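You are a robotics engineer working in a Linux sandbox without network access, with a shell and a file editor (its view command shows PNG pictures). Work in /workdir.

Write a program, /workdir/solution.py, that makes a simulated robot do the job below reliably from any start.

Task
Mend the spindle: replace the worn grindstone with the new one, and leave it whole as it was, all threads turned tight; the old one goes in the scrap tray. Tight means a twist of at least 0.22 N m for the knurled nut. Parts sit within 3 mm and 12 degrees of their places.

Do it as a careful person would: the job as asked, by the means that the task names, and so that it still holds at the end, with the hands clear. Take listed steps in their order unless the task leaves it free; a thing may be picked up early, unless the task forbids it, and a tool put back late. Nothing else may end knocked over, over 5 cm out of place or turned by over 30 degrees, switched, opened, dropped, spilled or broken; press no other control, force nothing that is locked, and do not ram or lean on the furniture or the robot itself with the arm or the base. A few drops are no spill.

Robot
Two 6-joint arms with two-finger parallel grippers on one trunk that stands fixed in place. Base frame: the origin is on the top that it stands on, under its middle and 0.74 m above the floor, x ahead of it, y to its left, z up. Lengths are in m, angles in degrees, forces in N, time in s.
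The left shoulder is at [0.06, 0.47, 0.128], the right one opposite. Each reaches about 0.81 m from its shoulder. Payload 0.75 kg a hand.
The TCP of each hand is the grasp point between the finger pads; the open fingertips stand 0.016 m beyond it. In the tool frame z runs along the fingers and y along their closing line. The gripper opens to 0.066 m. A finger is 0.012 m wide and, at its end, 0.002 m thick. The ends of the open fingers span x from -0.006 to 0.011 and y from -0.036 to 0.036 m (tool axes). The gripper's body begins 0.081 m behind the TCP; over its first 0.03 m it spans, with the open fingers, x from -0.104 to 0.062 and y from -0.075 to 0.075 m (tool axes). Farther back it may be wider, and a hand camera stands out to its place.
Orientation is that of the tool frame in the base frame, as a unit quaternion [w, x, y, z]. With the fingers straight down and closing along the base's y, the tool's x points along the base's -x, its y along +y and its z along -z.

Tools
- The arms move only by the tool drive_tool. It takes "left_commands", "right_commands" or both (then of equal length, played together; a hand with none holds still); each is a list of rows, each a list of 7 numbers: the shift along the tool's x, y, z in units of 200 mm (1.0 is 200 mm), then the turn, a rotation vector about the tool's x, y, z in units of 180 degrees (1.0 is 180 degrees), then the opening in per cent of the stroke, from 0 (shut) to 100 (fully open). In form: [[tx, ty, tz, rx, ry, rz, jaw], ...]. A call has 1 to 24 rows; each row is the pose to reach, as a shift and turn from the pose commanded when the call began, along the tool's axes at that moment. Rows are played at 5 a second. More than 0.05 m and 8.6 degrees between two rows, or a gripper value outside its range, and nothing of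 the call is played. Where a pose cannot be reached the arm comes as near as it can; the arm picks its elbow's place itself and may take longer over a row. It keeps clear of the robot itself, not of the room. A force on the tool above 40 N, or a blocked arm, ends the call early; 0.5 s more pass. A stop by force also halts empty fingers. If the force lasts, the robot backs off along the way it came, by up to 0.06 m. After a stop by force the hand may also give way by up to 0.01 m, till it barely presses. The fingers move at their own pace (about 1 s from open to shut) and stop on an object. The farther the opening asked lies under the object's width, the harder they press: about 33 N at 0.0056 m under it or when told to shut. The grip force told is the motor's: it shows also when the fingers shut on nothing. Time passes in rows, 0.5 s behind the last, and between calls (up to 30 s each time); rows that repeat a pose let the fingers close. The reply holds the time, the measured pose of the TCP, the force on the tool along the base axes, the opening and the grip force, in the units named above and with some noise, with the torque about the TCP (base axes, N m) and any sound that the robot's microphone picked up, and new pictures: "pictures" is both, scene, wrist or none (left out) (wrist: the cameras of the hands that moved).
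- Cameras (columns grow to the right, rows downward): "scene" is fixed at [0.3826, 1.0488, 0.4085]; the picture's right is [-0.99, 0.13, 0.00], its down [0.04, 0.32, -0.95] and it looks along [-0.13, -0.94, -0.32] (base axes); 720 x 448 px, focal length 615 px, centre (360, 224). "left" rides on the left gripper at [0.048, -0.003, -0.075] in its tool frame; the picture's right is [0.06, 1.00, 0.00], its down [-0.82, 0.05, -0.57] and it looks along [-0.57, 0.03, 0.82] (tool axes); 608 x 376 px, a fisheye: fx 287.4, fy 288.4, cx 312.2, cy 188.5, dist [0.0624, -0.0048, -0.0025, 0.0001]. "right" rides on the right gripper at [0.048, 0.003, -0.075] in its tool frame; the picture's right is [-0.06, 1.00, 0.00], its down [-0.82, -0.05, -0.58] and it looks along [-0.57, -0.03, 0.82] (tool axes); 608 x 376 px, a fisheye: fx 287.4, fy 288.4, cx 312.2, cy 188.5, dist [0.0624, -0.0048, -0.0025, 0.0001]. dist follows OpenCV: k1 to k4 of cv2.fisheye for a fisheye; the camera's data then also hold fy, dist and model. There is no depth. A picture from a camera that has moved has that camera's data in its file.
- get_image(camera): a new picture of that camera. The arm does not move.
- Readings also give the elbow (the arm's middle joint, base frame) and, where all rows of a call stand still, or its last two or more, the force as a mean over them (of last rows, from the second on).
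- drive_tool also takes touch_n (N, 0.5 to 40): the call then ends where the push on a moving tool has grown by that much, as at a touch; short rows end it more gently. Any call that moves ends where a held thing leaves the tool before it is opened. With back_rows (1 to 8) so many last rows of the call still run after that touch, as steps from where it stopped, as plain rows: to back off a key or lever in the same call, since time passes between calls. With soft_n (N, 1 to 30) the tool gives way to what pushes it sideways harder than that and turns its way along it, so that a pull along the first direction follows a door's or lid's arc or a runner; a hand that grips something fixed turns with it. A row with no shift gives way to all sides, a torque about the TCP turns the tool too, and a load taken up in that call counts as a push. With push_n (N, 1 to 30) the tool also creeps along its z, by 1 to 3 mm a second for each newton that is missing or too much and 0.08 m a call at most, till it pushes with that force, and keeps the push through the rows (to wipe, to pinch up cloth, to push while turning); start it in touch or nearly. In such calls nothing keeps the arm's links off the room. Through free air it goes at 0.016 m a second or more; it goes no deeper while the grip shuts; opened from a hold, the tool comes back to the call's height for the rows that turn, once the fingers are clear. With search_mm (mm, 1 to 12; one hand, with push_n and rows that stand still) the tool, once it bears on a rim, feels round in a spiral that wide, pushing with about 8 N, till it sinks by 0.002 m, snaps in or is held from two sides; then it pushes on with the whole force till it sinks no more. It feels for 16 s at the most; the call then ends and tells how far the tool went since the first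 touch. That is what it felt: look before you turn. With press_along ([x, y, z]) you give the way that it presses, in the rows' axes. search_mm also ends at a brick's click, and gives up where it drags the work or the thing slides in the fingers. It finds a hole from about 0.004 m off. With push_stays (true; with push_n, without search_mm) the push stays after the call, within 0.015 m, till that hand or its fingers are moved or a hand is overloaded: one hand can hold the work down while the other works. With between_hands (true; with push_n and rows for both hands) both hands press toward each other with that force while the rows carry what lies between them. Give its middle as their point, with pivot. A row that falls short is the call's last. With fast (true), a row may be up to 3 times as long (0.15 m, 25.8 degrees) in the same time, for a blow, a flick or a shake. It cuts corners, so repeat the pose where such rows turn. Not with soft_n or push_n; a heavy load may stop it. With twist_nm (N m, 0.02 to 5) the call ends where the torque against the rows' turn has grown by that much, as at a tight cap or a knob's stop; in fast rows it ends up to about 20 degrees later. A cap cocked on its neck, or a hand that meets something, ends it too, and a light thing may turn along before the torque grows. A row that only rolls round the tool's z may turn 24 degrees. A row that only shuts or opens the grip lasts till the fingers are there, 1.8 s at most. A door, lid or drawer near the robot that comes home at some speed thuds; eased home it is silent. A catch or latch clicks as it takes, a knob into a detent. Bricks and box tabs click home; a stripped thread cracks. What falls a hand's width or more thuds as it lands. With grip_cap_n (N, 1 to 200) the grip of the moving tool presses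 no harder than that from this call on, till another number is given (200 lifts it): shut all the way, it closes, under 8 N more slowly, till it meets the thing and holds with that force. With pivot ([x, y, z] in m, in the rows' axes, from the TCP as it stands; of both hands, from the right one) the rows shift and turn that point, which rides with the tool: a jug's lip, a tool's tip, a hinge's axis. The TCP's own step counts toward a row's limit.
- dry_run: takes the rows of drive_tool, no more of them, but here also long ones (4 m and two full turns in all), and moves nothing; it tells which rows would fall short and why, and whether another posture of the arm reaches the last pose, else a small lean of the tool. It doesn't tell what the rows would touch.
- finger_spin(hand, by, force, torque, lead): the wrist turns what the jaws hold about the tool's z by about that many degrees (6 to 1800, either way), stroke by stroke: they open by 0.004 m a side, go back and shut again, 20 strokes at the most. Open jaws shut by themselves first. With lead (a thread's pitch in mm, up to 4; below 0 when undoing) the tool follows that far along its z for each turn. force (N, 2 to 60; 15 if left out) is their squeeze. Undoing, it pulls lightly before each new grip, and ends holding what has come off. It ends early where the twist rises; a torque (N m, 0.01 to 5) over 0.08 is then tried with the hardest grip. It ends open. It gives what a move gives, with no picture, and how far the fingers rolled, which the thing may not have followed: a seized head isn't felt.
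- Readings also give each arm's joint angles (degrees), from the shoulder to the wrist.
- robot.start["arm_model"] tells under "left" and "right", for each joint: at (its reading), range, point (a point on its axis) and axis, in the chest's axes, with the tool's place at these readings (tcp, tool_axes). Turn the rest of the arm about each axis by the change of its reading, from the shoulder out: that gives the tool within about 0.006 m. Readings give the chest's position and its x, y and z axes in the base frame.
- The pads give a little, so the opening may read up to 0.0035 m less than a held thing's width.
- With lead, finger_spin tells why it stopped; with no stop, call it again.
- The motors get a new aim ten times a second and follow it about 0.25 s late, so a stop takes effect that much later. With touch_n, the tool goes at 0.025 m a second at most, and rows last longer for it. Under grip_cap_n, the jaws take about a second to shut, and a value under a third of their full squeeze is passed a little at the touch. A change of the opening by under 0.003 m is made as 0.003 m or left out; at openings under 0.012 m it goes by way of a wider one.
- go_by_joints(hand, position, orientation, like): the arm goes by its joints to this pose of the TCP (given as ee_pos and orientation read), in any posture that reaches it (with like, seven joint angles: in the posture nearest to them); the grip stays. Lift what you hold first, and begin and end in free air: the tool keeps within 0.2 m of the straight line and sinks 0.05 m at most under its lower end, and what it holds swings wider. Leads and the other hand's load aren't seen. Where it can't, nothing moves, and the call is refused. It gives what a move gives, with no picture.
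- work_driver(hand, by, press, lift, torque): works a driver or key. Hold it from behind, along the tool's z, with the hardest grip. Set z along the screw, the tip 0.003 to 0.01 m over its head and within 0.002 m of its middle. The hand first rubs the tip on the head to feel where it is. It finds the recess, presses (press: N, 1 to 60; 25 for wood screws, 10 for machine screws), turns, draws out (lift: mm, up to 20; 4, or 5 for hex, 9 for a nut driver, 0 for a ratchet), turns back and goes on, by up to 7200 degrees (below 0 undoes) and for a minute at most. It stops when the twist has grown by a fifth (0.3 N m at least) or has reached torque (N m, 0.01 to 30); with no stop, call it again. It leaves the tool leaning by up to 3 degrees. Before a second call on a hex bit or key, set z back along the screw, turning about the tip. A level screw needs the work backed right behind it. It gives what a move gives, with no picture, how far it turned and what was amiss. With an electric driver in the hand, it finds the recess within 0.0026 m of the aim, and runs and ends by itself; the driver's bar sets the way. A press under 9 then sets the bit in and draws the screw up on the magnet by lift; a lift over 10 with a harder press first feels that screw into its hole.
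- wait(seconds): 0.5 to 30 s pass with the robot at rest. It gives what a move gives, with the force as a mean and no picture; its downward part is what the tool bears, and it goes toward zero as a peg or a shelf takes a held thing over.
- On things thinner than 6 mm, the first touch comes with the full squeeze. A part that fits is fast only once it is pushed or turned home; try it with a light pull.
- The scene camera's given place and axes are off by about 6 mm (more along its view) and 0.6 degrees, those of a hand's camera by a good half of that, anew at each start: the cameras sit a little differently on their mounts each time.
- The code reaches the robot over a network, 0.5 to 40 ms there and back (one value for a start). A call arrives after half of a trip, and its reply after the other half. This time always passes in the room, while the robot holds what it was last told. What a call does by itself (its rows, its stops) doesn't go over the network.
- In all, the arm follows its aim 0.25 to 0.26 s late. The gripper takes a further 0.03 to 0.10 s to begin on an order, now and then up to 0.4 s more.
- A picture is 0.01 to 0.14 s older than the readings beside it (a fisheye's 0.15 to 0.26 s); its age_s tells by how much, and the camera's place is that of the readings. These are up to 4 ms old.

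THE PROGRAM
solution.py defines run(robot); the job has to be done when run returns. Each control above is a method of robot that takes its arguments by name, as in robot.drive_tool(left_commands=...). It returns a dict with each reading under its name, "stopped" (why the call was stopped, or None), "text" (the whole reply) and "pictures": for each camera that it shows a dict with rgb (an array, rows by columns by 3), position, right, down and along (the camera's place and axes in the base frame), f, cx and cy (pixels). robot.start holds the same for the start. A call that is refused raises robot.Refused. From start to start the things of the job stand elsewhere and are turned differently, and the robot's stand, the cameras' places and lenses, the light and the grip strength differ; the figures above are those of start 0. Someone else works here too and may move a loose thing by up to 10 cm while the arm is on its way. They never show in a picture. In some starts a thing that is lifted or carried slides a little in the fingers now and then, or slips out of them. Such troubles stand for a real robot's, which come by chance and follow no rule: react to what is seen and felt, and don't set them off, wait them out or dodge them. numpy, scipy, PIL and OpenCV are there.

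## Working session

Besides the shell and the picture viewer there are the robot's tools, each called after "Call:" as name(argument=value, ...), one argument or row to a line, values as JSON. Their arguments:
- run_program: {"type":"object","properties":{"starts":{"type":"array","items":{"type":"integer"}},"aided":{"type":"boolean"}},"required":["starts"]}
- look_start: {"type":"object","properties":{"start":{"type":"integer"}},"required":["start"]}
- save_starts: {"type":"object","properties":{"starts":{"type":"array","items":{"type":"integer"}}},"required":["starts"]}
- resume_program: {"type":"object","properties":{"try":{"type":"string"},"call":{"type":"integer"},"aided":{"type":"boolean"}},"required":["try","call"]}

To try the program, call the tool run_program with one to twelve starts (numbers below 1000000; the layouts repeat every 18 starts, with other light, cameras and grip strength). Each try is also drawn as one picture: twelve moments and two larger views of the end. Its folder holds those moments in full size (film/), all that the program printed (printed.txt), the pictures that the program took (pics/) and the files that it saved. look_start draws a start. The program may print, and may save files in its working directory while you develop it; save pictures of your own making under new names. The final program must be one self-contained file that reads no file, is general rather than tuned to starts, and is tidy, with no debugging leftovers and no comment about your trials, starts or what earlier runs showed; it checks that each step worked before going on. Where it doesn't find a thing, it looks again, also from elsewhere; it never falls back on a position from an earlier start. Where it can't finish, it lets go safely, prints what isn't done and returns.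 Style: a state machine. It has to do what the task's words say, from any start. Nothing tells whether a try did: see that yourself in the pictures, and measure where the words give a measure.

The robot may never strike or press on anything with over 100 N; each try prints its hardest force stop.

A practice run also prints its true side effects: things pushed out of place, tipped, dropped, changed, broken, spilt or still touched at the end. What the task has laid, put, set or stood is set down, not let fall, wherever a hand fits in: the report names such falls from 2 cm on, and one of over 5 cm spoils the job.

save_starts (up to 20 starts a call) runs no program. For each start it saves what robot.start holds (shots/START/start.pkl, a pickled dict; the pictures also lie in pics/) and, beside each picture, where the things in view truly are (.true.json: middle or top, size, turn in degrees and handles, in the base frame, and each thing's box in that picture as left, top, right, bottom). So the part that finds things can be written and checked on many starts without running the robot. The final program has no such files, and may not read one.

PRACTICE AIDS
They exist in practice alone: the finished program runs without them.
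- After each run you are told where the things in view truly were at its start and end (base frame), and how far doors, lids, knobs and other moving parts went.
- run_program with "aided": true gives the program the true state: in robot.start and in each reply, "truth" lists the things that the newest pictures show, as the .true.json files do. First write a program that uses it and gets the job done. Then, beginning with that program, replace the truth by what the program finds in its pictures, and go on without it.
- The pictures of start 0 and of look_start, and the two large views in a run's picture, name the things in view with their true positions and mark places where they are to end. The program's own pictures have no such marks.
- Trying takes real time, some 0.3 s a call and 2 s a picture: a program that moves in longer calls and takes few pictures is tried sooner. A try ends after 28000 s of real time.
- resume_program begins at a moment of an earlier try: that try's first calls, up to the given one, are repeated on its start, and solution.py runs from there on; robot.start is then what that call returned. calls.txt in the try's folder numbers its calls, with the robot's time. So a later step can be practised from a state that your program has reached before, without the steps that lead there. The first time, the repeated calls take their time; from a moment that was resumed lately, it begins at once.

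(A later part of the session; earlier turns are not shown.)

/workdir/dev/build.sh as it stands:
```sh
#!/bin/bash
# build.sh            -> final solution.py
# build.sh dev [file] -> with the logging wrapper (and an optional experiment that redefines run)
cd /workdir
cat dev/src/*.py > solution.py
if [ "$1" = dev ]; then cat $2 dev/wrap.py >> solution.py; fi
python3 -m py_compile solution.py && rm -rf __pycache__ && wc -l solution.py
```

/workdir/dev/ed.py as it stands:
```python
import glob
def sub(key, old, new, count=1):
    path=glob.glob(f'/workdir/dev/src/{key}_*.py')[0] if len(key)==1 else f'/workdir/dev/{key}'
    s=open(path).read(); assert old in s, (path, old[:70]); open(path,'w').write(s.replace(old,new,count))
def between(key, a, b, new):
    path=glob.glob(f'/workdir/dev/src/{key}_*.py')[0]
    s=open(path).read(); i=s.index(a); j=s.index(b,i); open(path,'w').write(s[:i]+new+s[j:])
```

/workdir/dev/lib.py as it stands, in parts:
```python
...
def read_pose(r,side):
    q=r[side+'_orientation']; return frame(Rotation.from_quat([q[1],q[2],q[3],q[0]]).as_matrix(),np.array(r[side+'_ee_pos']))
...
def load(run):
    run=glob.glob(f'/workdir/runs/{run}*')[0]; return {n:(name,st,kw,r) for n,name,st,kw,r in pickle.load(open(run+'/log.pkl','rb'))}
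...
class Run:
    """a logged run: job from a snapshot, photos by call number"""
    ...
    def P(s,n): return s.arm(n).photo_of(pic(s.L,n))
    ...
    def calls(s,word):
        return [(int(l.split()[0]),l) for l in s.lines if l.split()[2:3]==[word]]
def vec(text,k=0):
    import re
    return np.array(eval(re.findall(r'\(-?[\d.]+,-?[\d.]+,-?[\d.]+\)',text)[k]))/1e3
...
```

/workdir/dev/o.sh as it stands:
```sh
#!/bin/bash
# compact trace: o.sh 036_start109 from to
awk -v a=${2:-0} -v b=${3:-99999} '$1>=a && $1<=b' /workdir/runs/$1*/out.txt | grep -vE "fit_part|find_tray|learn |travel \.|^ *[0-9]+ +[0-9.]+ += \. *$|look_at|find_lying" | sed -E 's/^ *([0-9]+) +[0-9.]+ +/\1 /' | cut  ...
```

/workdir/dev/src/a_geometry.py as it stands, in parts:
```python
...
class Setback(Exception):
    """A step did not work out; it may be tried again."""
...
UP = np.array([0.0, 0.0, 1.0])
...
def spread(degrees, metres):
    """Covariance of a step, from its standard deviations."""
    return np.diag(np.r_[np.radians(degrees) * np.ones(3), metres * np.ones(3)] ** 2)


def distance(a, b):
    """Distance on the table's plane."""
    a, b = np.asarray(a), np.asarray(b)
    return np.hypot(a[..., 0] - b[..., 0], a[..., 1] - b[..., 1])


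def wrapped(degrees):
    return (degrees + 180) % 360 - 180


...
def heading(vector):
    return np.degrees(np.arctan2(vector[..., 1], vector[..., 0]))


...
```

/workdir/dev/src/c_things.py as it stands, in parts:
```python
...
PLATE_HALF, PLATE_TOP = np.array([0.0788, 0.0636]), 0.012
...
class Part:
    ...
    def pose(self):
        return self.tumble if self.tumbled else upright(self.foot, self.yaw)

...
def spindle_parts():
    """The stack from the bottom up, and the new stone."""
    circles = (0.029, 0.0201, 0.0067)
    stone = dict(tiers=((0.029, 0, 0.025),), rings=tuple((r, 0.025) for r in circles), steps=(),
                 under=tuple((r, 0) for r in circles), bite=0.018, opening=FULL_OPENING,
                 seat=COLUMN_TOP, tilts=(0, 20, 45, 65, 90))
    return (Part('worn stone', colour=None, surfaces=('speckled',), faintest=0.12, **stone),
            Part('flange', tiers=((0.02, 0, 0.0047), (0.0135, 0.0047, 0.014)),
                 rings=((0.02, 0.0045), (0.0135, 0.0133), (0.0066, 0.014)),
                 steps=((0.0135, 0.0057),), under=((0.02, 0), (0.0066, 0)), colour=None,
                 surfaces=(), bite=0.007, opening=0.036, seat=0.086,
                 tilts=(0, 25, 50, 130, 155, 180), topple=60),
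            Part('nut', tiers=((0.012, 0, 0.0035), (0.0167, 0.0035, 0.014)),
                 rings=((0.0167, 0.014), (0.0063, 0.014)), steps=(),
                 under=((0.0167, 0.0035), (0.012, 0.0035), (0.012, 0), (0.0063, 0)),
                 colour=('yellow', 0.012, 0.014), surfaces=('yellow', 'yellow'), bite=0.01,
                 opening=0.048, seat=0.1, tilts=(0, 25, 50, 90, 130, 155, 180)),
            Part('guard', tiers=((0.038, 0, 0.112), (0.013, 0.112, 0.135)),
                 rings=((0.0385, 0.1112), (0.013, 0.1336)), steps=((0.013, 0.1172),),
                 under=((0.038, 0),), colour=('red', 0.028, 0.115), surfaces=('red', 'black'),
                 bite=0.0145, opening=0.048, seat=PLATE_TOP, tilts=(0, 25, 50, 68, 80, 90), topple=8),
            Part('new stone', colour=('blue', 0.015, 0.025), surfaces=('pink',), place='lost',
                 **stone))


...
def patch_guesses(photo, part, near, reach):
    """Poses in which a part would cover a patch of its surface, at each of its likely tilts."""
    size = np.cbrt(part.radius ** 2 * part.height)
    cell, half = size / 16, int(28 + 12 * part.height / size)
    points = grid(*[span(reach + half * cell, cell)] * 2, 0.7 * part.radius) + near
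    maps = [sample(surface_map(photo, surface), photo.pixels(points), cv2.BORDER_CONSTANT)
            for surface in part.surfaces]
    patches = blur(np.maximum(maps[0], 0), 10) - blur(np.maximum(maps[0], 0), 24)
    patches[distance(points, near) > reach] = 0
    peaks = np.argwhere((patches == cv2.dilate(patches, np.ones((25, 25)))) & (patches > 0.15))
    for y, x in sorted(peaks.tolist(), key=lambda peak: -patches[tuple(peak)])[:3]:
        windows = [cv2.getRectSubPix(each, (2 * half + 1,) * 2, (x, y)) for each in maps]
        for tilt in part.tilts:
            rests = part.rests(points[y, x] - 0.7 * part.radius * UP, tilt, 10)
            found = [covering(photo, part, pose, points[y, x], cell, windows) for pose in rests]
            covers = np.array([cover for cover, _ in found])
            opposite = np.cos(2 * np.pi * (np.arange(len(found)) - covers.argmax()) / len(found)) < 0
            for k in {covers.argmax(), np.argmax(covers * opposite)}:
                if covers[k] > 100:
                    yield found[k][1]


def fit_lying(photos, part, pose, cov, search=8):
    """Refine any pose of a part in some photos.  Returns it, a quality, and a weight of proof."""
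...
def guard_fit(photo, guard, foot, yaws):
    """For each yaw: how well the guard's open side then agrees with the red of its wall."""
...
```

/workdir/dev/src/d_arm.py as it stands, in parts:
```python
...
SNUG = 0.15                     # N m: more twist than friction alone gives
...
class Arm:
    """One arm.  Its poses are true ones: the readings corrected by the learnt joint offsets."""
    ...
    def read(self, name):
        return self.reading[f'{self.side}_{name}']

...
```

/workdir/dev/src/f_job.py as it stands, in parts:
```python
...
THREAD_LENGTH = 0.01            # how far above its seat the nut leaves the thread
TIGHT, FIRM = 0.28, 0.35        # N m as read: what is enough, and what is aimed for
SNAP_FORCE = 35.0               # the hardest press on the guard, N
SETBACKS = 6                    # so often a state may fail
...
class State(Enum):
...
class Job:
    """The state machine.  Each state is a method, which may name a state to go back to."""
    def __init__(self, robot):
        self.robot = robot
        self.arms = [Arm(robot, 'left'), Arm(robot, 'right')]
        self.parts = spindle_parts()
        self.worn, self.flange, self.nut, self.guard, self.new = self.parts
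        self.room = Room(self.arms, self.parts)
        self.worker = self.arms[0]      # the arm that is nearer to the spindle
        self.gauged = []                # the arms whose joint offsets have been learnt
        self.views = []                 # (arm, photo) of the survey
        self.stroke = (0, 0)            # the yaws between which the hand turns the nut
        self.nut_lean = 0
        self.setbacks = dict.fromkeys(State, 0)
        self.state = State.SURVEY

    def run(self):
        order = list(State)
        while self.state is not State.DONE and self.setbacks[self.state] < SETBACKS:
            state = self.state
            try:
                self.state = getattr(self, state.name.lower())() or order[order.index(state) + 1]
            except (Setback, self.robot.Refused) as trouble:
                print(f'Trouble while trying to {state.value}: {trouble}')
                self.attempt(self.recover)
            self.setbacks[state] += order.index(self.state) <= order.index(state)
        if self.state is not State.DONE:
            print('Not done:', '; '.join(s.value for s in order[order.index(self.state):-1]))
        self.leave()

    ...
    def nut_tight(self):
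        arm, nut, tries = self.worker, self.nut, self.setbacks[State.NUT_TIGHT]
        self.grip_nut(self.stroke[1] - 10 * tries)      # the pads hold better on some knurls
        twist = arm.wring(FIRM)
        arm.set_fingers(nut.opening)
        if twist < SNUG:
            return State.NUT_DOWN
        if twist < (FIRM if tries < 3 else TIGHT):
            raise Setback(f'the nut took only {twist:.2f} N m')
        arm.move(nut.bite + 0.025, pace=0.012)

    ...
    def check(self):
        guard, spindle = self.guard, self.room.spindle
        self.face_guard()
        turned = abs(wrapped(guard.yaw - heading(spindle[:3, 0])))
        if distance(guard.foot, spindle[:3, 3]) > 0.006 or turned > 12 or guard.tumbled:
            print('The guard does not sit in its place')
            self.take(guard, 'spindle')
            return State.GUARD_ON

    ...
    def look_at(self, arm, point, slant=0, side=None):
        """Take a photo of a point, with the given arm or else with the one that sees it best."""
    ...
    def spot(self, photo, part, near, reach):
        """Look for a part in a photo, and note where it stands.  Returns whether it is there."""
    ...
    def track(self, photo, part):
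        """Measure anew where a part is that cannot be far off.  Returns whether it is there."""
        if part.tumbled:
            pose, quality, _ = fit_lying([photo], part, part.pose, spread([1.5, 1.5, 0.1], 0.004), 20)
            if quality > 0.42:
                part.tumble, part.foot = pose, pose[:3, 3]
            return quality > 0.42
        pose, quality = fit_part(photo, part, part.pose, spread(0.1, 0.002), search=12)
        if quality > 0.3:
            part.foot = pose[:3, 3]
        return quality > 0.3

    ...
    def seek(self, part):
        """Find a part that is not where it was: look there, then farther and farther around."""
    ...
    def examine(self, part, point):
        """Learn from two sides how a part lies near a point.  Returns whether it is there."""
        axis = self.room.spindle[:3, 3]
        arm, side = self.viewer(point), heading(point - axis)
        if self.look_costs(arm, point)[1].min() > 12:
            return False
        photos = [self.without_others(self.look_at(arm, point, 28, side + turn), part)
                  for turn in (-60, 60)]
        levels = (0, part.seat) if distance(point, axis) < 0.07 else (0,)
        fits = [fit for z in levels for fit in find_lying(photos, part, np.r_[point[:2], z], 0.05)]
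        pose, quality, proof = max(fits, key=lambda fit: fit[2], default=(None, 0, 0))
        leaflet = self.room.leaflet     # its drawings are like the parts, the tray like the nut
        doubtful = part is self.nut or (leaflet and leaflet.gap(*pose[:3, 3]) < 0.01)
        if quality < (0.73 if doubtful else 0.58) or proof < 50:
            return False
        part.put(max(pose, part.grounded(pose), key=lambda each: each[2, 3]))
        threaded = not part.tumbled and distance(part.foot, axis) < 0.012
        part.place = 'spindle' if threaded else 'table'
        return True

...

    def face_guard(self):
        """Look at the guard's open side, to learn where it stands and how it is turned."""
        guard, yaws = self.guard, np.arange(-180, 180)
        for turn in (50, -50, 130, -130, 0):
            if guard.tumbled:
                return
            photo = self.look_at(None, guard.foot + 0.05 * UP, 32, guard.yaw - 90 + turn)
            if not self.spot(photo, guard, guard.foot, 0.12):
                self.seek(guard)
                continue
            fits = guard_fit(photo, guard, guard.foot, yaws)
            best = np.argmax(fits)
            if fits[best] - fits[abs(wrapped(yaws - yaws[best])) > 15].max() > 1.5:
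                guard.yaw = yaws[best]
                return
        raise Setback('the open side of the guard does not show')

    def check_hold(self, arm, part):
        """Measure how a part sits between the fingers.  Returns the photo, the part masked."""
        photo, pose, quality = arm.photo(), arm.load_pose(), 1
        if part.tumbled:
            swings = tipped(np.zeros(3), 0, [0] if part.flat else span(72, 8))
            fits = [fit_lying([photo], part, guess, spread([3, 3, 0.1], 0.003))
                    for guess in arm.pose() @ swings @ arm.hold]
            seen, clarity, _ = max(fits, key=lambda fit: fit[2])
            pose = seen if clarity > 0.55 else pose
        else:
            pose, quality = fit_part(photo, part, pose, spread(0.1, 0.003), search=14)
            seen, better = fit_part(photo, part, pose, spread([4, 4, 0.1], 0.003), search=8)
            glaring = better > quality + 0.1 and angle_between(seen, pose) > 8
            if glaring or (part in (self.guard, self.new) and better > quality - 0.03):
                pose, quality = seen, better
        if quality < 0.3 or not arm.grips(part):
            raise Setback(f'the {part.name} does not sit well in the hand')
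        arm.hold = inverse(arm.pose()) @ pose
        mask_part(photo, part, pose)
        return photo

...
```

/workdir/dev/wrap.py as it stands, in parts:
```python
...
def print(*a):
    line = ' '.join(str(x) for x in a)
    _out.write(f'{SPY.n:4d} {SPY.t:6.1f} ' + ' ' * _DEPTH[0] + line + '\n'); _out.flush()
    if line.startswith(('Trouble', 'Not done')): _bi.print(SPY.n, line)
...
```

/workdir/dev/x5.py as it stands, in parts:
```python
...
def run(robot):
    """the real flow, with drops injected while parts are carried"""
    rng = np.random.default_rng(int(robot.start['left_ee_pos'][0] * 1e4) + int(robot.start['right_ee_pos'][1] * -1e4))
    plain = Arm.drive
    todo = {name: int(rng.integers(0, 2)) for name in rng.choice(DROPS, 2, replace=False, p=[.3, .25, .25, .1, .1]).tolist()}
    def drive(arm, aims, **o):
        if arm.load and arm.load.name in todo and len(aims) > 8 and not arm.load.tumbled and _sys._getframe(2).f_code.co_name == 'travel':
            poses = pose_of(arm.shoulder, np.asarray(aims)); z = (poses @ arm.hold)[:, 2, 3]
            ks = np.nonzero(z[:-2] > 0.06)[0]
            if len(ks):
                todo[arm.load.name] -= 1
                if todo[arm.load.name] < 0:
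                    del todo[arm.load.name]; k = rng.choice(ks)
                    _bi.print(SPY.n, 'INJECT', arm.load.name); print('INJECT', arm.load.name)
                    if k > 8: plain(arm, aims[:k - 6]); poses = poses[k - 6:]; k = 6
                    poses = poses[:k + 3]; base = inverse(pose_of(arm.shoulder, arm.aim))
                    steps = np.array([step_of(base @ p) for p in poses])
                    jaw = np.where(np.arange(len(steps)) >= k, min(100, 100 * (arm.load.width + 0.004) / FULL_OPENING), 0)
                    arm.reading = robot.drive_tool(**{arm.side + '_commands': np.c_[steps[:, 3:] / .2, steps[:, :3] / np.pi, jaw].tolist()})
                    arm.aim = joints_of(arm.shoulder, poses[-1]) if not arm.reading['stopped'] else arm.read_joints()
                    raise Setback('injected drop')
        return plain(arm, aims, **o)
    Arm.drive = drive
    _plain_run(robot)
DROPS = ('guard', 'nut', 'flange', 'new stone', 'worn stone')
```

```bash
cd /workdir/dev; cat > t_yaw.py <<'EOF'
from lib import *
import re
rows=[]
for d in sorted(glob.glob('/workdir/runs/043_start*')+glob.glob('/workdir/runs/041_start*')+glob.glob('/workdir/runs/040_start*')):
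    try: R=Run(d.split('/')[-1])
    except Exception as e: continue
    for n,l in R.calls('spot'):
        if ' guard ' not in l or '= True' not in l or 'tilt 0' not in l or 'stale' in l: continue
        if R.L[n][0]!='get_image' or 'face_guard' not in R.L[n][1]: continue
        foot=vec(l,1); true=float(l.split('yaw')[1].split()[0]); ph=R.P(n); yaws=np.arange(-180,180)
        fits=guard_fit(ph,R.job.guard,foot,yaws); b=fits.argmax(); margin=fits[b]-fits[abs(wrapped(yaws-yaws[b]))>15].max()
        view=wrapped(heading(ph.pose[:3,3]-foot)-(true-90)); slant=np.degrees(np.arctan2(distance(ph.pose[:3,3],foot),ph.pose[2,3]-.05))
        rows.append((view,slant,wrapped(yaws[b]-true),margin,foot[2]*1e3,d[-7:],n))
for r in sorted(rows): print('view %5.0f slant %3.0f err %5.0f margin %4.1f z %5.1f'%r[:5],*r[5:])
EOF
python3 t_yaw.py
```

```text
view  -178 slant  22 err   -62 margin  0.0 z  -0.3 tart133 668
view  -165 slant  22 err    86 margin  0.0 z   0.2 tart137 599
view  -130 slant  29 err   -18 margin  0.2 z  11.5 tart157 659
view  -102 slant  31 err    -1 margin  2.2 z   0.6 tart130 584
view   -94 slant  22 err    -4 margin  3.2 z  -2.7 tart137 603
view   -59 slant  23 err    -2 margin  7.3 z  -1.5 tart135 626
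view   -47 slant  27 err     1 margin  7.0 z  12.4 tart137 678
view   -43 slant  30 err     1 margin  6.8 z  -3.4 tart137 573
view   -43 slant  19 err   -46 margin  0.6 z  10.4 tart157 655
view   -39 slant  28 err     1 margin  5.5 z  12.1 tart127 518
view   -37 slant  28 err     2 margin  5.8 z  12.3 tart155 564
view   -36 slant  28 err     2 margin  5.8 z  12.7 tart173 609
view   -17 slant  28 err     4 margin  2.5 z  13.4 tart157 661
view    16 slant  27 err    -4 margin  2.5 z  11.5 tart131 647
view    25 slant  28 err    -3 margin  4.0 z  12.3 tart156 500
view    27 slant  28 err    -2 margin  4.2 z  12.0 tart128 791
view    33 slant  17 err     4 margin  1.2 z  12.2 tart127 516
view    33 slant  30 err    -2 margin  4.8 z  -1.8 tart131 580
view    34 slant   9 err    -6 margin  0.0 z  13.2 tart137 676
view    34 slant  27 err    -2 margin  5.2 z  12.4 tart158 551
view    38 slant  21 err    -2 margin  4.2 z  13.6 tart129 663
view    39 slant  28 err     1 margin  5.9 z  12.2 tart160 544
view    39 slant  20 err     0 margin  2.6 z  14.9 tart147 53
view    39 slant  21 err    -1 margin  3.4 z  14.0 tart147 674
view    40 slant  27 err     1 margin  5.9 z  13.2 tart133 735
view    45 slant   9 err     7 margin  0.0 z  13.2 tart173 607
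view    48 slant  21 err    -1 margin  5.9 z  -0.3 tart132 578
view    49 slant  23 err    -1 margin  6.1 z   1.8 tart147 600
view    50 slant  21 err     0 margin  6.7 z   7.9 tart150 629
view    50 slant  20 err     0 margin  6.4 z   8.7 tart132 650
view    51 slant  22 err    -1 margin  7.5 z  -2.6 tart150 561
view    51 slant  23 err     0 margin  7.3 z   1.9 tart153 573
view    51 slant  22 err    -1 margin  7.2 z   2.1 tart129 590
view    53 slant  23 err    -2 margin  6.9 z   2.7 tart135 552
view    53 slant  29 err     0 margin  7.4 z  -1.2 tart157 567
view    53 slant   9 err     6 margin  0.1 z  12.6 tart155 562
view    54 slant  30 err     1 margin  7.5 z  -1.6 tart158 483
view    54 slant  21 err     0 margin  6.8 z   0.9 tart159 546
view    55 slant  20 err     3 margin  6.7 z  -1.7 tart133 670
view    56 slant  31 err     1 margin  7.0 z  -3.3 tart128 726
view    56 slant  29 err     0 margin  7.9 z  -2.9 tart156 436
view    57 slant  22 err    -1 margin  7.9 z   2.0 tart148 550
view    57 slant  23 err     0 margin  7.4 z   0.6 tart130 504
view    57 slant  28 err     3 margin  7.5 z   1.3 tart127 445
view    57 slant  30 err     1 margin  7.2 z  -2.6 tart126 524
view    58 slant  31 err     1 margin  7.4 z  -2.5 tart160 476
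view    58 slant  10 err     5 margin  2.4 z  -2.7 tart155 484
view    59 slant  28 err     0 margin  7.4 z  12.6 tart159 616
view    59 slant  10 err     6 margin  1.9 z  -3.1 tart173 539
view    60 slant  28 err     0 margin  7.7 z  12.7 tart148 618
view    60 slant   9 err     9 margin  0.3 z  -2.1 tart137 571
view    61 slant  27 err     1 margin  7.8 z  12.0 tart135 691
view    62 slant  28 err    -1 margin  7.1 z  12.8 tart130 652
view    64 slant  28 err     1 margin  8.1 z  12.5 tart153 649
view    67 slant   9 err    53 margin  0.0 z  11.7 tart157 653
view    69 slant  20 err     2 margin  7.4 z  -2.5 tart133 642
view    74 slant  28 err     2 margin  6.8 z  12.1 tart161 644
view    81 slant  10 err    37 margin  0.1 z  -0.9 tart137 601
view    83 slant  30 err     1 margin  5.9 z   0.9 tart161 532
view   114 slant  29 err     2 margin  0.5 z  -1.2 tart131 578
view   136 slant  10 err   107 margin  0.0 z  11.5 tart157 657
```

```bash
cd /workdir; sed -n 298,335p dev/src/f_job.py; awk 'length>100 {print FILENAME": "FNR": "length}' dev/src/*.py; python3 -m pyflakes --version; python3 -m pylint --version; python3 -m flake8 --version
```

```text
        return quality > 0.3

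    def seek_lost(self):
        for part in self.parts:
            if part.place == 'lost':
                self.seek(part)

    def seek(self, part):
        """Find a part that is not where it was: look there, then farther and farther around."""
        last, seat = part.middle * [1, 1, 0], self.room.seat(part)
        if distance(last, seat) < 0.09 and (part.colour or not part.tried):
            part.place = 'spindle'
            part.put(upright(seat + THREAD_LENGTH * UP * (part is self.nut), part.yaw))
            if self.track(self.look_at(self.worker, part.foot + part.height * UP, 15), part):
                return
        part.place, examined = 'lost', []
        rings = [circle(r, 0, count)[:, :3] for r, count in ((0, 1), (0.15, 5), (0.3, 9))]
        for point in last + np.vstack(rings):
            if min(self.look_costs(arm, point)[1].min() for arm in self.arms) > 12:
                continue
            photo = self.without_others(self.look_at(None, point), part)
            for pose, quality, _ in find_lying([photo], part, point, 0.2)[:12]:
                middle = apply(pose, [part.height / 2 * UP])[0]
                if quality > 0.5 and all(distance(middle, other) > 0.02 for other in examined):
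                    examined.append(middle)
                    if self.examine(part, middle):
                        return
        part.foot, part.tumble, part.tried = last, None, ()
        raise Setback(f'the {part.name} is not to be seen')

    def without_others(self, photo, part):
        """Mask the parts in a photo that might be taken for the one that is sought."""
        for other in self.parts:
            if other is not part and other.place not in ('hand', 'lost') and part.flat:
                mask_part(photo, other, other.pose)
        return photo

    def examine(self, part, point):
dev/src/c_things.py: 160: 102
dev/src/c_things.py: 327: 101
dev/src/f_job.py: 291: 102
python3.13: No module named pyflakes
python3.13: No module named pylint
python3.13: No module named flake8
```

```bash
cd /workdir/dev; cat > t_wring.py <<'EOF'
from lib import *
for d in sorted(glob.glob(f'/workdir/runs/{sys.argv[1]}_start*')):
    L=load(d.split('/')[-1]); seq=[]; free=[]; last=-5
    for n,(name,st,kw,r) in L.items():
        if name!='drive_tool': continue
        side='left' if 'left_commands' in kw else 'right'; tw=-np.dot(r[side+'_ft_torque'],read_pose(r,side)[:3,2])
        if 'wring' in st:
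            if n!=last+1: seq.append([])
            seq[-1].append(tw); last=n
        elif 'roll_nut' in st and 'nut_down' in st and not r['stopped']: free.append(tw)
    print(d[-3:],'free',np.round(free[:8],2))
    for s in seq: print('     ',' '.join(f'{x:.2f}' for x in s))
EOF
python3 t_wring.py 043
```

```text
147 free [-0.01  0.01 -0.03 -0.02 -0.01  0.02  0.01 -0.01]
      0.18 0.30 0.42 0.16
148 free [ 0.04  0.02  0.   -0.01  0.07  0.07 -0.01  0.03]
      0.15 0.25 0.31 0.35 0.38 0.26
150 free [ 0.06  0.04  0.04 -0.02  0.03  0.08 -0.01  0.01]
      0.15 0.23 0.18 0.15 0.05 0.16 0.24 0.06
      0.13 0.35 0.18
153 free [-0.03 -0.   -0.01  0.05 -0.01 -0.01 -0.02  0.06]
      0.16 0.25 0.29 0.30 0.33 0.41 0.20
155 free [0.   0.06 0.03 0.05 0.03 0.08 0.08 0.07]
      0.18 0.27 0.28 0.22 0.28 0.24 0.10
      0.06 0.16 0.17 0.26 0.38 0.07
156 free [ 0.05 -0.02  0.02  0.01  0.07  0.04  0.03  0.09]
      0.11 0.35 0.38 0.19
157 free [ 0.04  0.01  0.04  0.   -0.01  0.01  0.1  -0.  ]
      0.14 0.31 0.34 0.31 0.26 0.24 0.16 0.06
      0.14 0.16 0.09 0.06 0.21 0.26 0.32 0.41 0.20
158 free [ 0.06 -0.01  0.05  0.06  0.01  0.07  0.02  0.05]
      0.11 0.28 0.34 0.35 0.09
159 free [ 0.04  0.11  0.06  0.1   0.06  0.06 -0.    0.  ]
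      0.16 0.24 0.32 0.26 0.21 0.22 -0.04
      0.13 0.19 0.26 0.38 0.13
160 free [0.05 0.01 0.05 0.09 0.03 0.06 0.03 0.03]
      0.21 0.27 0.34 0.34 0.36 0.17
161 free [ 0.05  0.04  0.01  0.09  0.02 -0.01  0.02  0.05]
      0.12 0.22 0.24 0.25 0.25 0.29 0.32 0.12
      0.16 0.26 0.36 0.18
173 free [0.   0.02 0.05 0.01 0.08 0.04 0.09 0.04]
      0.16 0.33 0.36 0.15
```

```bash
cd /workdir/dev; cat > /tmp/e2.py <<'EOF'
import sys; sys.path.insert(0,'/workdir/dev')
from ed import *
between('f','    def face_guard(self):','    def check_hold(','''    def face_guard(self):
        """Look at the guard's open side, to learn where it stands and how it is turned."""
        guard, yaws, clearest = self.guard, np.arange(-180, 180), 0
        for turn in (50, -50, 130, -130, 0):
            if guard.tumbled or clearest > 4:
                break
            photo = self.look_at(None, guard.foot + 0.05 * UP, 32, guard.yaw - 90 + turn)
            if not self.spot(photo, guard, guard.foot, 0.12):
                self.seek(guard)
                clearest = 0
                continue
            fits = guard_fit(photo, guard, guard.foot, yaws)
            best = np.argmax(fits)
            clarity = fits[best] - fits[abs(wrapped(yaws - yaws[best])) > 15].max()
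            if clarity > max(clearest, 1.5):
                clearest, guard.yaw = clarity, yaws[best]
        if not (guard.tumbled or clearest):
            raise Setback('the open side of the guard does not show')

''')
sub('f',"turned > 12 or guard.tumbled","turned > 9 or guard.tumbled")
sub('f',"""        pose, quality, proof = max(fits, key=lambda fit: fit[2], default=(None, 0, 0))
""","""        if not fits:
            return False
        pose, quality, proof = max(fits, key=lambda fit: fit[2])
""")
sub('f',"""        if twist < SNUG:
            return State.NUT_DOWN
        if twist < (FIRM if tries < 3 else TIGHT):
            raise Setback(f'the nut took only {twist:.2f} N m')
""","""        self.twist = max(self.twist, twist) if twist > SNUG else 0
        if not self.twist:
            return State.NUT_DOWN
        if self.twist < (FIRM if tries < SETBACKS - 2 else TIGHT):
            raise Setback(f'the nut took only {self.twist:.2f} N m')
""")
sub('f',"""        self.nut_lean = 0
""","""        self.nut_lean = 0
        self.twist = 0                  # the most that the seated nut has taken
""")
sub('f',"TIGHT, FIRM = 0.28, 0.35 ","TIGHT, FIRM = 0.3, 0.35  ")
sub('f',"""        self.robot = robot
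        self.arms""","""        self.troubles = (Setback, robot.Refused, ValueError, cv2.error)     # a fit may break down
        self.arms""")
sub('f',"except (Setback, self.robot.Refused) as trouble:","except self.troubles as trouble:",2)
sub('f',"""            pose, quality, _ = fit_lying([photo], part, part.pose, spread([1.5, 1.5, 0.1], 0.004), 20)
""","""            cov = spread([1.5, 1.5, 0.1], 0.004)
            pose, quality, _ = fit_lying([photo], part, part.pose, cov, search=20)
""")
sub('c',"""                 bite=0.0145, opening=0.048, seat=PLATE_TOP, tilts=(0, 25, 50, 68, 80, 90), topple=8),""",
"""                 bite=0.0145, opening=0.048, seat=PLATE_TOP, tilts=(0, 25, 50, 68, 80, 90),
                 topple=8),""")
sub('c',"""            opposite = np.cos(2 * np.pi * (np.arange(len(found)) - covers.argmax()) / len(found)) < 0
            for k in {covers.argmax(), np.argmax(covers * opposite)}:""","""            turns = (np.arange(len(found)) - covers.argmax()) / len(found)
            for k in {covers.argmax(), np.argmax(covers * (np.cos(2 * np.pi * turns) < 0))}:""")
EOF
python3 /tmp/e2.py; grep -n "self.robot" src/f_job.py; awk 'length>100 {print FILENAME": "FNR": "length}' src/*.py; cd ..; for r in 147:40:110 153:215:270 148:240:300 158:275:320; do IFS=: read s a b <<< "$r"; echo == $s; dev/o.sh 043_start$s $a $b 140 | grep -vE "^[0-9]+ = |settle|lower|let_go|set_down|park|take "| head -24; done
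```

```text
== 147
45 ** stopped: None heard: pop
46 check_hold left guard = . hold (-19.6,-1.0,135.1) w 0.0249 tip 0.5 err(2.5,2.3,3.0) tilt 0 yaw 90.0
47 ** stopped: stopped in row 7 (left hand): the held thing left the tool; the commanded pose is now the measured one heard: None
47 recover 
49 guard_off 
49 seek guard
49 put guard (150.3,1.3,12.0)@89 = None tilt 0 to 0 mid (150.3,1.3,79.5) true (150.0,0.0,81.0) tilt 0
51 track . guard = True (149.3,-0.4,14.8) err(-0.7,-0.4,1.8) tilt 0 yaw 92.0
51 face_guard 
53 spot . guard (149.3,-0.4,14.8) 0.12 = True (151.7,0.5,14.9) err(1.7,0.5,1.9) tilt 0 yaw 92.0
53 choose_grip guard table = (left, (155.7,1.2,151.6) y10/l10) 
53 take_hold left guard (155.7,1.2,151.6) y10/l10
55 track . guard = True (152.2,1.8,14.7) err(2.2,1.8,1.7) tilt 0 yaw 92.0
59 track . guard = True (152.5,2.8,14.8) err(2.5,2.8,1.8) tilt 0 yaw 92.0
65 check_hold left guard = . hold (-18.5,-0.6,135.1) w 0.0249 tip 0.5 err(2.6,2.2,3.3) tilt 0 yaw 92.0
66 choose_spot left spindle = (320.0,60.0,0.0)@112 
68 check_hold left guard = . hold (-18.5,-0.6,135.1) w 0.0249 tip 0.5 err(2.3,-1.7,3.9) tilt 1 yaw 113.0
78 put guard (321.2,58.1,2.9)@112 = None tilt 0 to 143 mid (321.2,58.1,70.4) true (318.0,59.0,68.0) tilt 0
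80 nut_off 
80 unscrew 
80 take_hold left nut (151.2,6.6,120.1) y80/l15
82 track . nut = True (151.2,2.9,103.6) err(1.2,2.9,3.6) tilt 0 yaw 90.0
89 track . nut = True (151.2,3.4,103.1) err(1.2,3.4,3.1) tilt 0 yaw 90.0
96 check_hold left nut = . hold (1.1,-0.1,19.0) w 0.0328 tip 0.0 err(1.9,3.9,3.5) tilt 0 yaw 90.0
== 153
220 track . flange = True (149.9,103.8,86.5) err(-0.1,3.8,0.5) tilt 0 yaw 90.0
227 check_hold left flange = . hold (0.8,0.5,22.0) w 0.0255 tip 0.0 err(0.8,2.7,1.7) tilt 0 yaw 89.0
228 ** stopped: stopped in row 5 (left hand): the held thing left the tool; the commanded pose is now the measured one heard: None
228 recover 
230 flange_off 
230 seek flange
230 put flange (148.6,101.9,86.0)@-20 = None tilt 0 to 0 mid (148.6,101.9,93.0) true (150.0,100.0,93.0) tilt 0
233 track . flange = True (151.2,102.9,86.8) err(1.2,2.9,0.8) tilt 0 yaw 90.0
233 choose_grip flange table = (left, (155.9,102.9,110.0) y-0/l10) 
233 take_hold left flange (155.9,102.9,110.0) y-0/l10
235 track . flange = True (150.3,103.1,86.3) err(0.3,3.1,0.3) tilt 0 yaw 90.0
242 track . flange = True (151.0,103.4,86.1) err(1.0,3.4,0.1) tilt 0 yaw 90.0
248 check_hold left flange = . hold (0.7,0.2,22.4) w 0.026 tip 0.0 err(0.4,2.8,1.7) tilt 0 yaw 90.0
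249 choose_spot left spindle = (200.0,-40.0,0.0)@-10 
251 check_hold left flange = . hold (1.2,0.2,22.2) w 0.026 tip 0.2 err(0.5,3.8,2.1) tilt 0 yaw 81.0
261 put flange (199.6,-39.7,1.9)@-10 = None tilt 0 to 71 mid (199.6,-39.7,8.9) true (199.0,-43.0,7.0) tilt 0
263 worn_out 
263 bring worn stone tray
263 choose_grip worn stone tray = (left, (152.1,100.6,84.2) y-20/l10) 
263 take_hold left worn stone (152.1,100.6,84.2) y-20/l10
266 track . worn stone = True (150.1,103.1,62.3) err(0.1,3.1,1.3) tilt 0 yaw 90.0
270 track . worn stone = True (149.9,102.3,60.0) err(-0.1,2.3,-1.0) tilt 0 yaw 90.0
== 148
240 track . worn stone = True (150.2,98.1,63.3) err(0.2,-1.9,2.3) tilt 0 yaw 90.0
249 check_hold left worn stone = . hold (-0.4,0.4,20.7) w 0.0572 tip 0.0 err(0.6,-1.2,3.7) tilt 0 yaw 90.0
250 ** stopped: stopped in row 7 (left hand): the held thing left the tool; the commanded pose is now the measured one heard: None
250 Trouble while trying to put the worn stone in the scrap tray: the left arm did not get there: stopped in row 7 (left hand): the held thi
250 recover 
252 worn_out 
252 bring worn stone tray
252 seek worn stone
252 put worn stone (149.7,97.7,61.0)@-20 = None tilt 0 to 0 mid (149.7,97.7,73.5) true (150.0,100.0,74.0) tilt 0
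255 track . worn stone = True (149.2,97.7,63.7) err(-0.8,-2.3,2.7) tilt 0 yaw 82.0
255 choose_grip worn stone tray = (left, (152.7,96.5,86.9) y-20/l10) 
255 take_hold left worn stone (152.7,96.5,86.9) y-20/l10
257 track . worn stone = True (149.4,98.2,64.8) err(-0.6,-1.8,3.8) tilt 0 yaw 82.0
264 track . worn stone = True (149.6,98.2,63.8) err(-0.4,-1.8,2.8) tilt 0 yaw 82.0
272 check_hold left worn stone = . hold (-1.4,0.2,22.0) w 0.0564 tip 0.0 err(0.4,-1.7,4.0) tilt 0 yaw 82.0
273 lay_in_tray left
273 choose_spot left tray = (340.0,-20.0,0.0)@-170 
276 check_hold left worn stone = . hold (-1.0,0.3,22.0) w 0.0564 tip 0.4 err(-1.6,-6.0,6.6) tilt 1 yaw -67.0
285 put worn stone (340.7,-20.9,5.9)@-170 = None tilt 0 to 123 mid (340.7,-20.9,18.4) true (342.0,-15.0,13.0) tilt 1
287 choose_grip worn stone tray = (right, (342.9,-19.7,28.9) y30/l-0) 
287 take_hold right worn stone (342.9,-19.7,28.9) y30/l-0
292 spot . worn stone (340.7,-20.9,5.9) 0.12 = True (341.6,-20.3,0.7) err(-0.4,-5.3,0.7) tilt 0 yaw -68.0
299 spot . worn stone (341.6,-20.3,0.7) 0.03 = True (341.9,-19.7,0.3) err(-0.1,-4.7,0.3) tilt 0 yaw -68.0
== 158
281 check_hold left new stone = . hold (0.1,-0.0,20.9) w 0.0571 tip 1.0 err(6.3,4.9,2.6) tilt 0 yaw -173.0
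282 ** stopped: stopped in row 4 (left hand): the held thing left the tool; the commanded pose is now the measured one heard: None
282 Trouble while trying to fit the new stone: the left arm did not get there: stopped in row 4 (left hand): the held thing left the tool; t
282 recover 
284 new_in 
284 seek new stone
287 examine new stone (143.0,109.1,14.7)
291 put new stone (140.9,108.9,1.0)@10 = None tilt 2 to -57 mid (140.9,108.9,13.5) true (136.0,105.0,13.0) tilt 0
291 bring new stone spindle
291 choose_grip new stone spindle = (left, (143.6,107.4,24.2) y-30/l5) 
291 take_hold left new stone (143.6,107.4,24.2) y-30/l5
293 spot . new stone (140.9,108.9,1.0) 0.12 = True (141.6,109.4,2.2) err(5.6,4.4,2.2) tilt 0 yaw -171.0
300 spot . new stone (141.6,109.4,2.2) 0.03 = True (141.5,109.4,2.7) err(5.5,4.4,2.7) tilt 0 yaw -171.0
309 check_hold left new stone = . hold (1.5,0.0,23.2) w 0.0571 tip 0.6 err(6.0,4.3,2.9) tilt 0 yaw -171.0
310 fit_on left
312 check_hold left new stone = . hold (1.3,-0.0,23.6) w 0.0568 tip 1.4 err(3.9,4.7,2.3) tilt 0 yaw 167.0
312 slide_on left (253.5,178.3,87.6) y-50/l6
```

```bash
cd /workdir/dev; cp x5.py x8.py; python3 - <<'EOF'
s=open('/workdir/dev/x8.py').read()
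s=s.replace("    Arm.drive = drive\n","""    Arm.drive = drive
    extra = [int(rng.integers(0, 3))]
    face, turn = Job.face_guard, Job.turn_nut
    def face_guard(job):
        face(job)
        if extra[0] == 1 and job.state is State.GUARD_ON and not job.guard.tumbled:
            extra[0] = 0; job.guard.yaw += 18; _bi.print(SPY.n, 'INJECT yaw'); print('INJECT yaw')
    def turn_nut(job, *a, **k):
        r = turn(job, *a, **k)
        if extra[0] == 2 and job.state is State.NUT_DOWN:
            extra[0] = 0; _bi.print(SPY.n, 'INJECT cocked'); print('INJECT cocked'); return True
        return r
    Job.face_guard, Job.turn_nut = face_guard, turn_nut
""")
open('/workdir/dev/x8.py','w').write(s)
EOF
./build.sh dev dev/x8.py
```

```text
2246 solution.py
```

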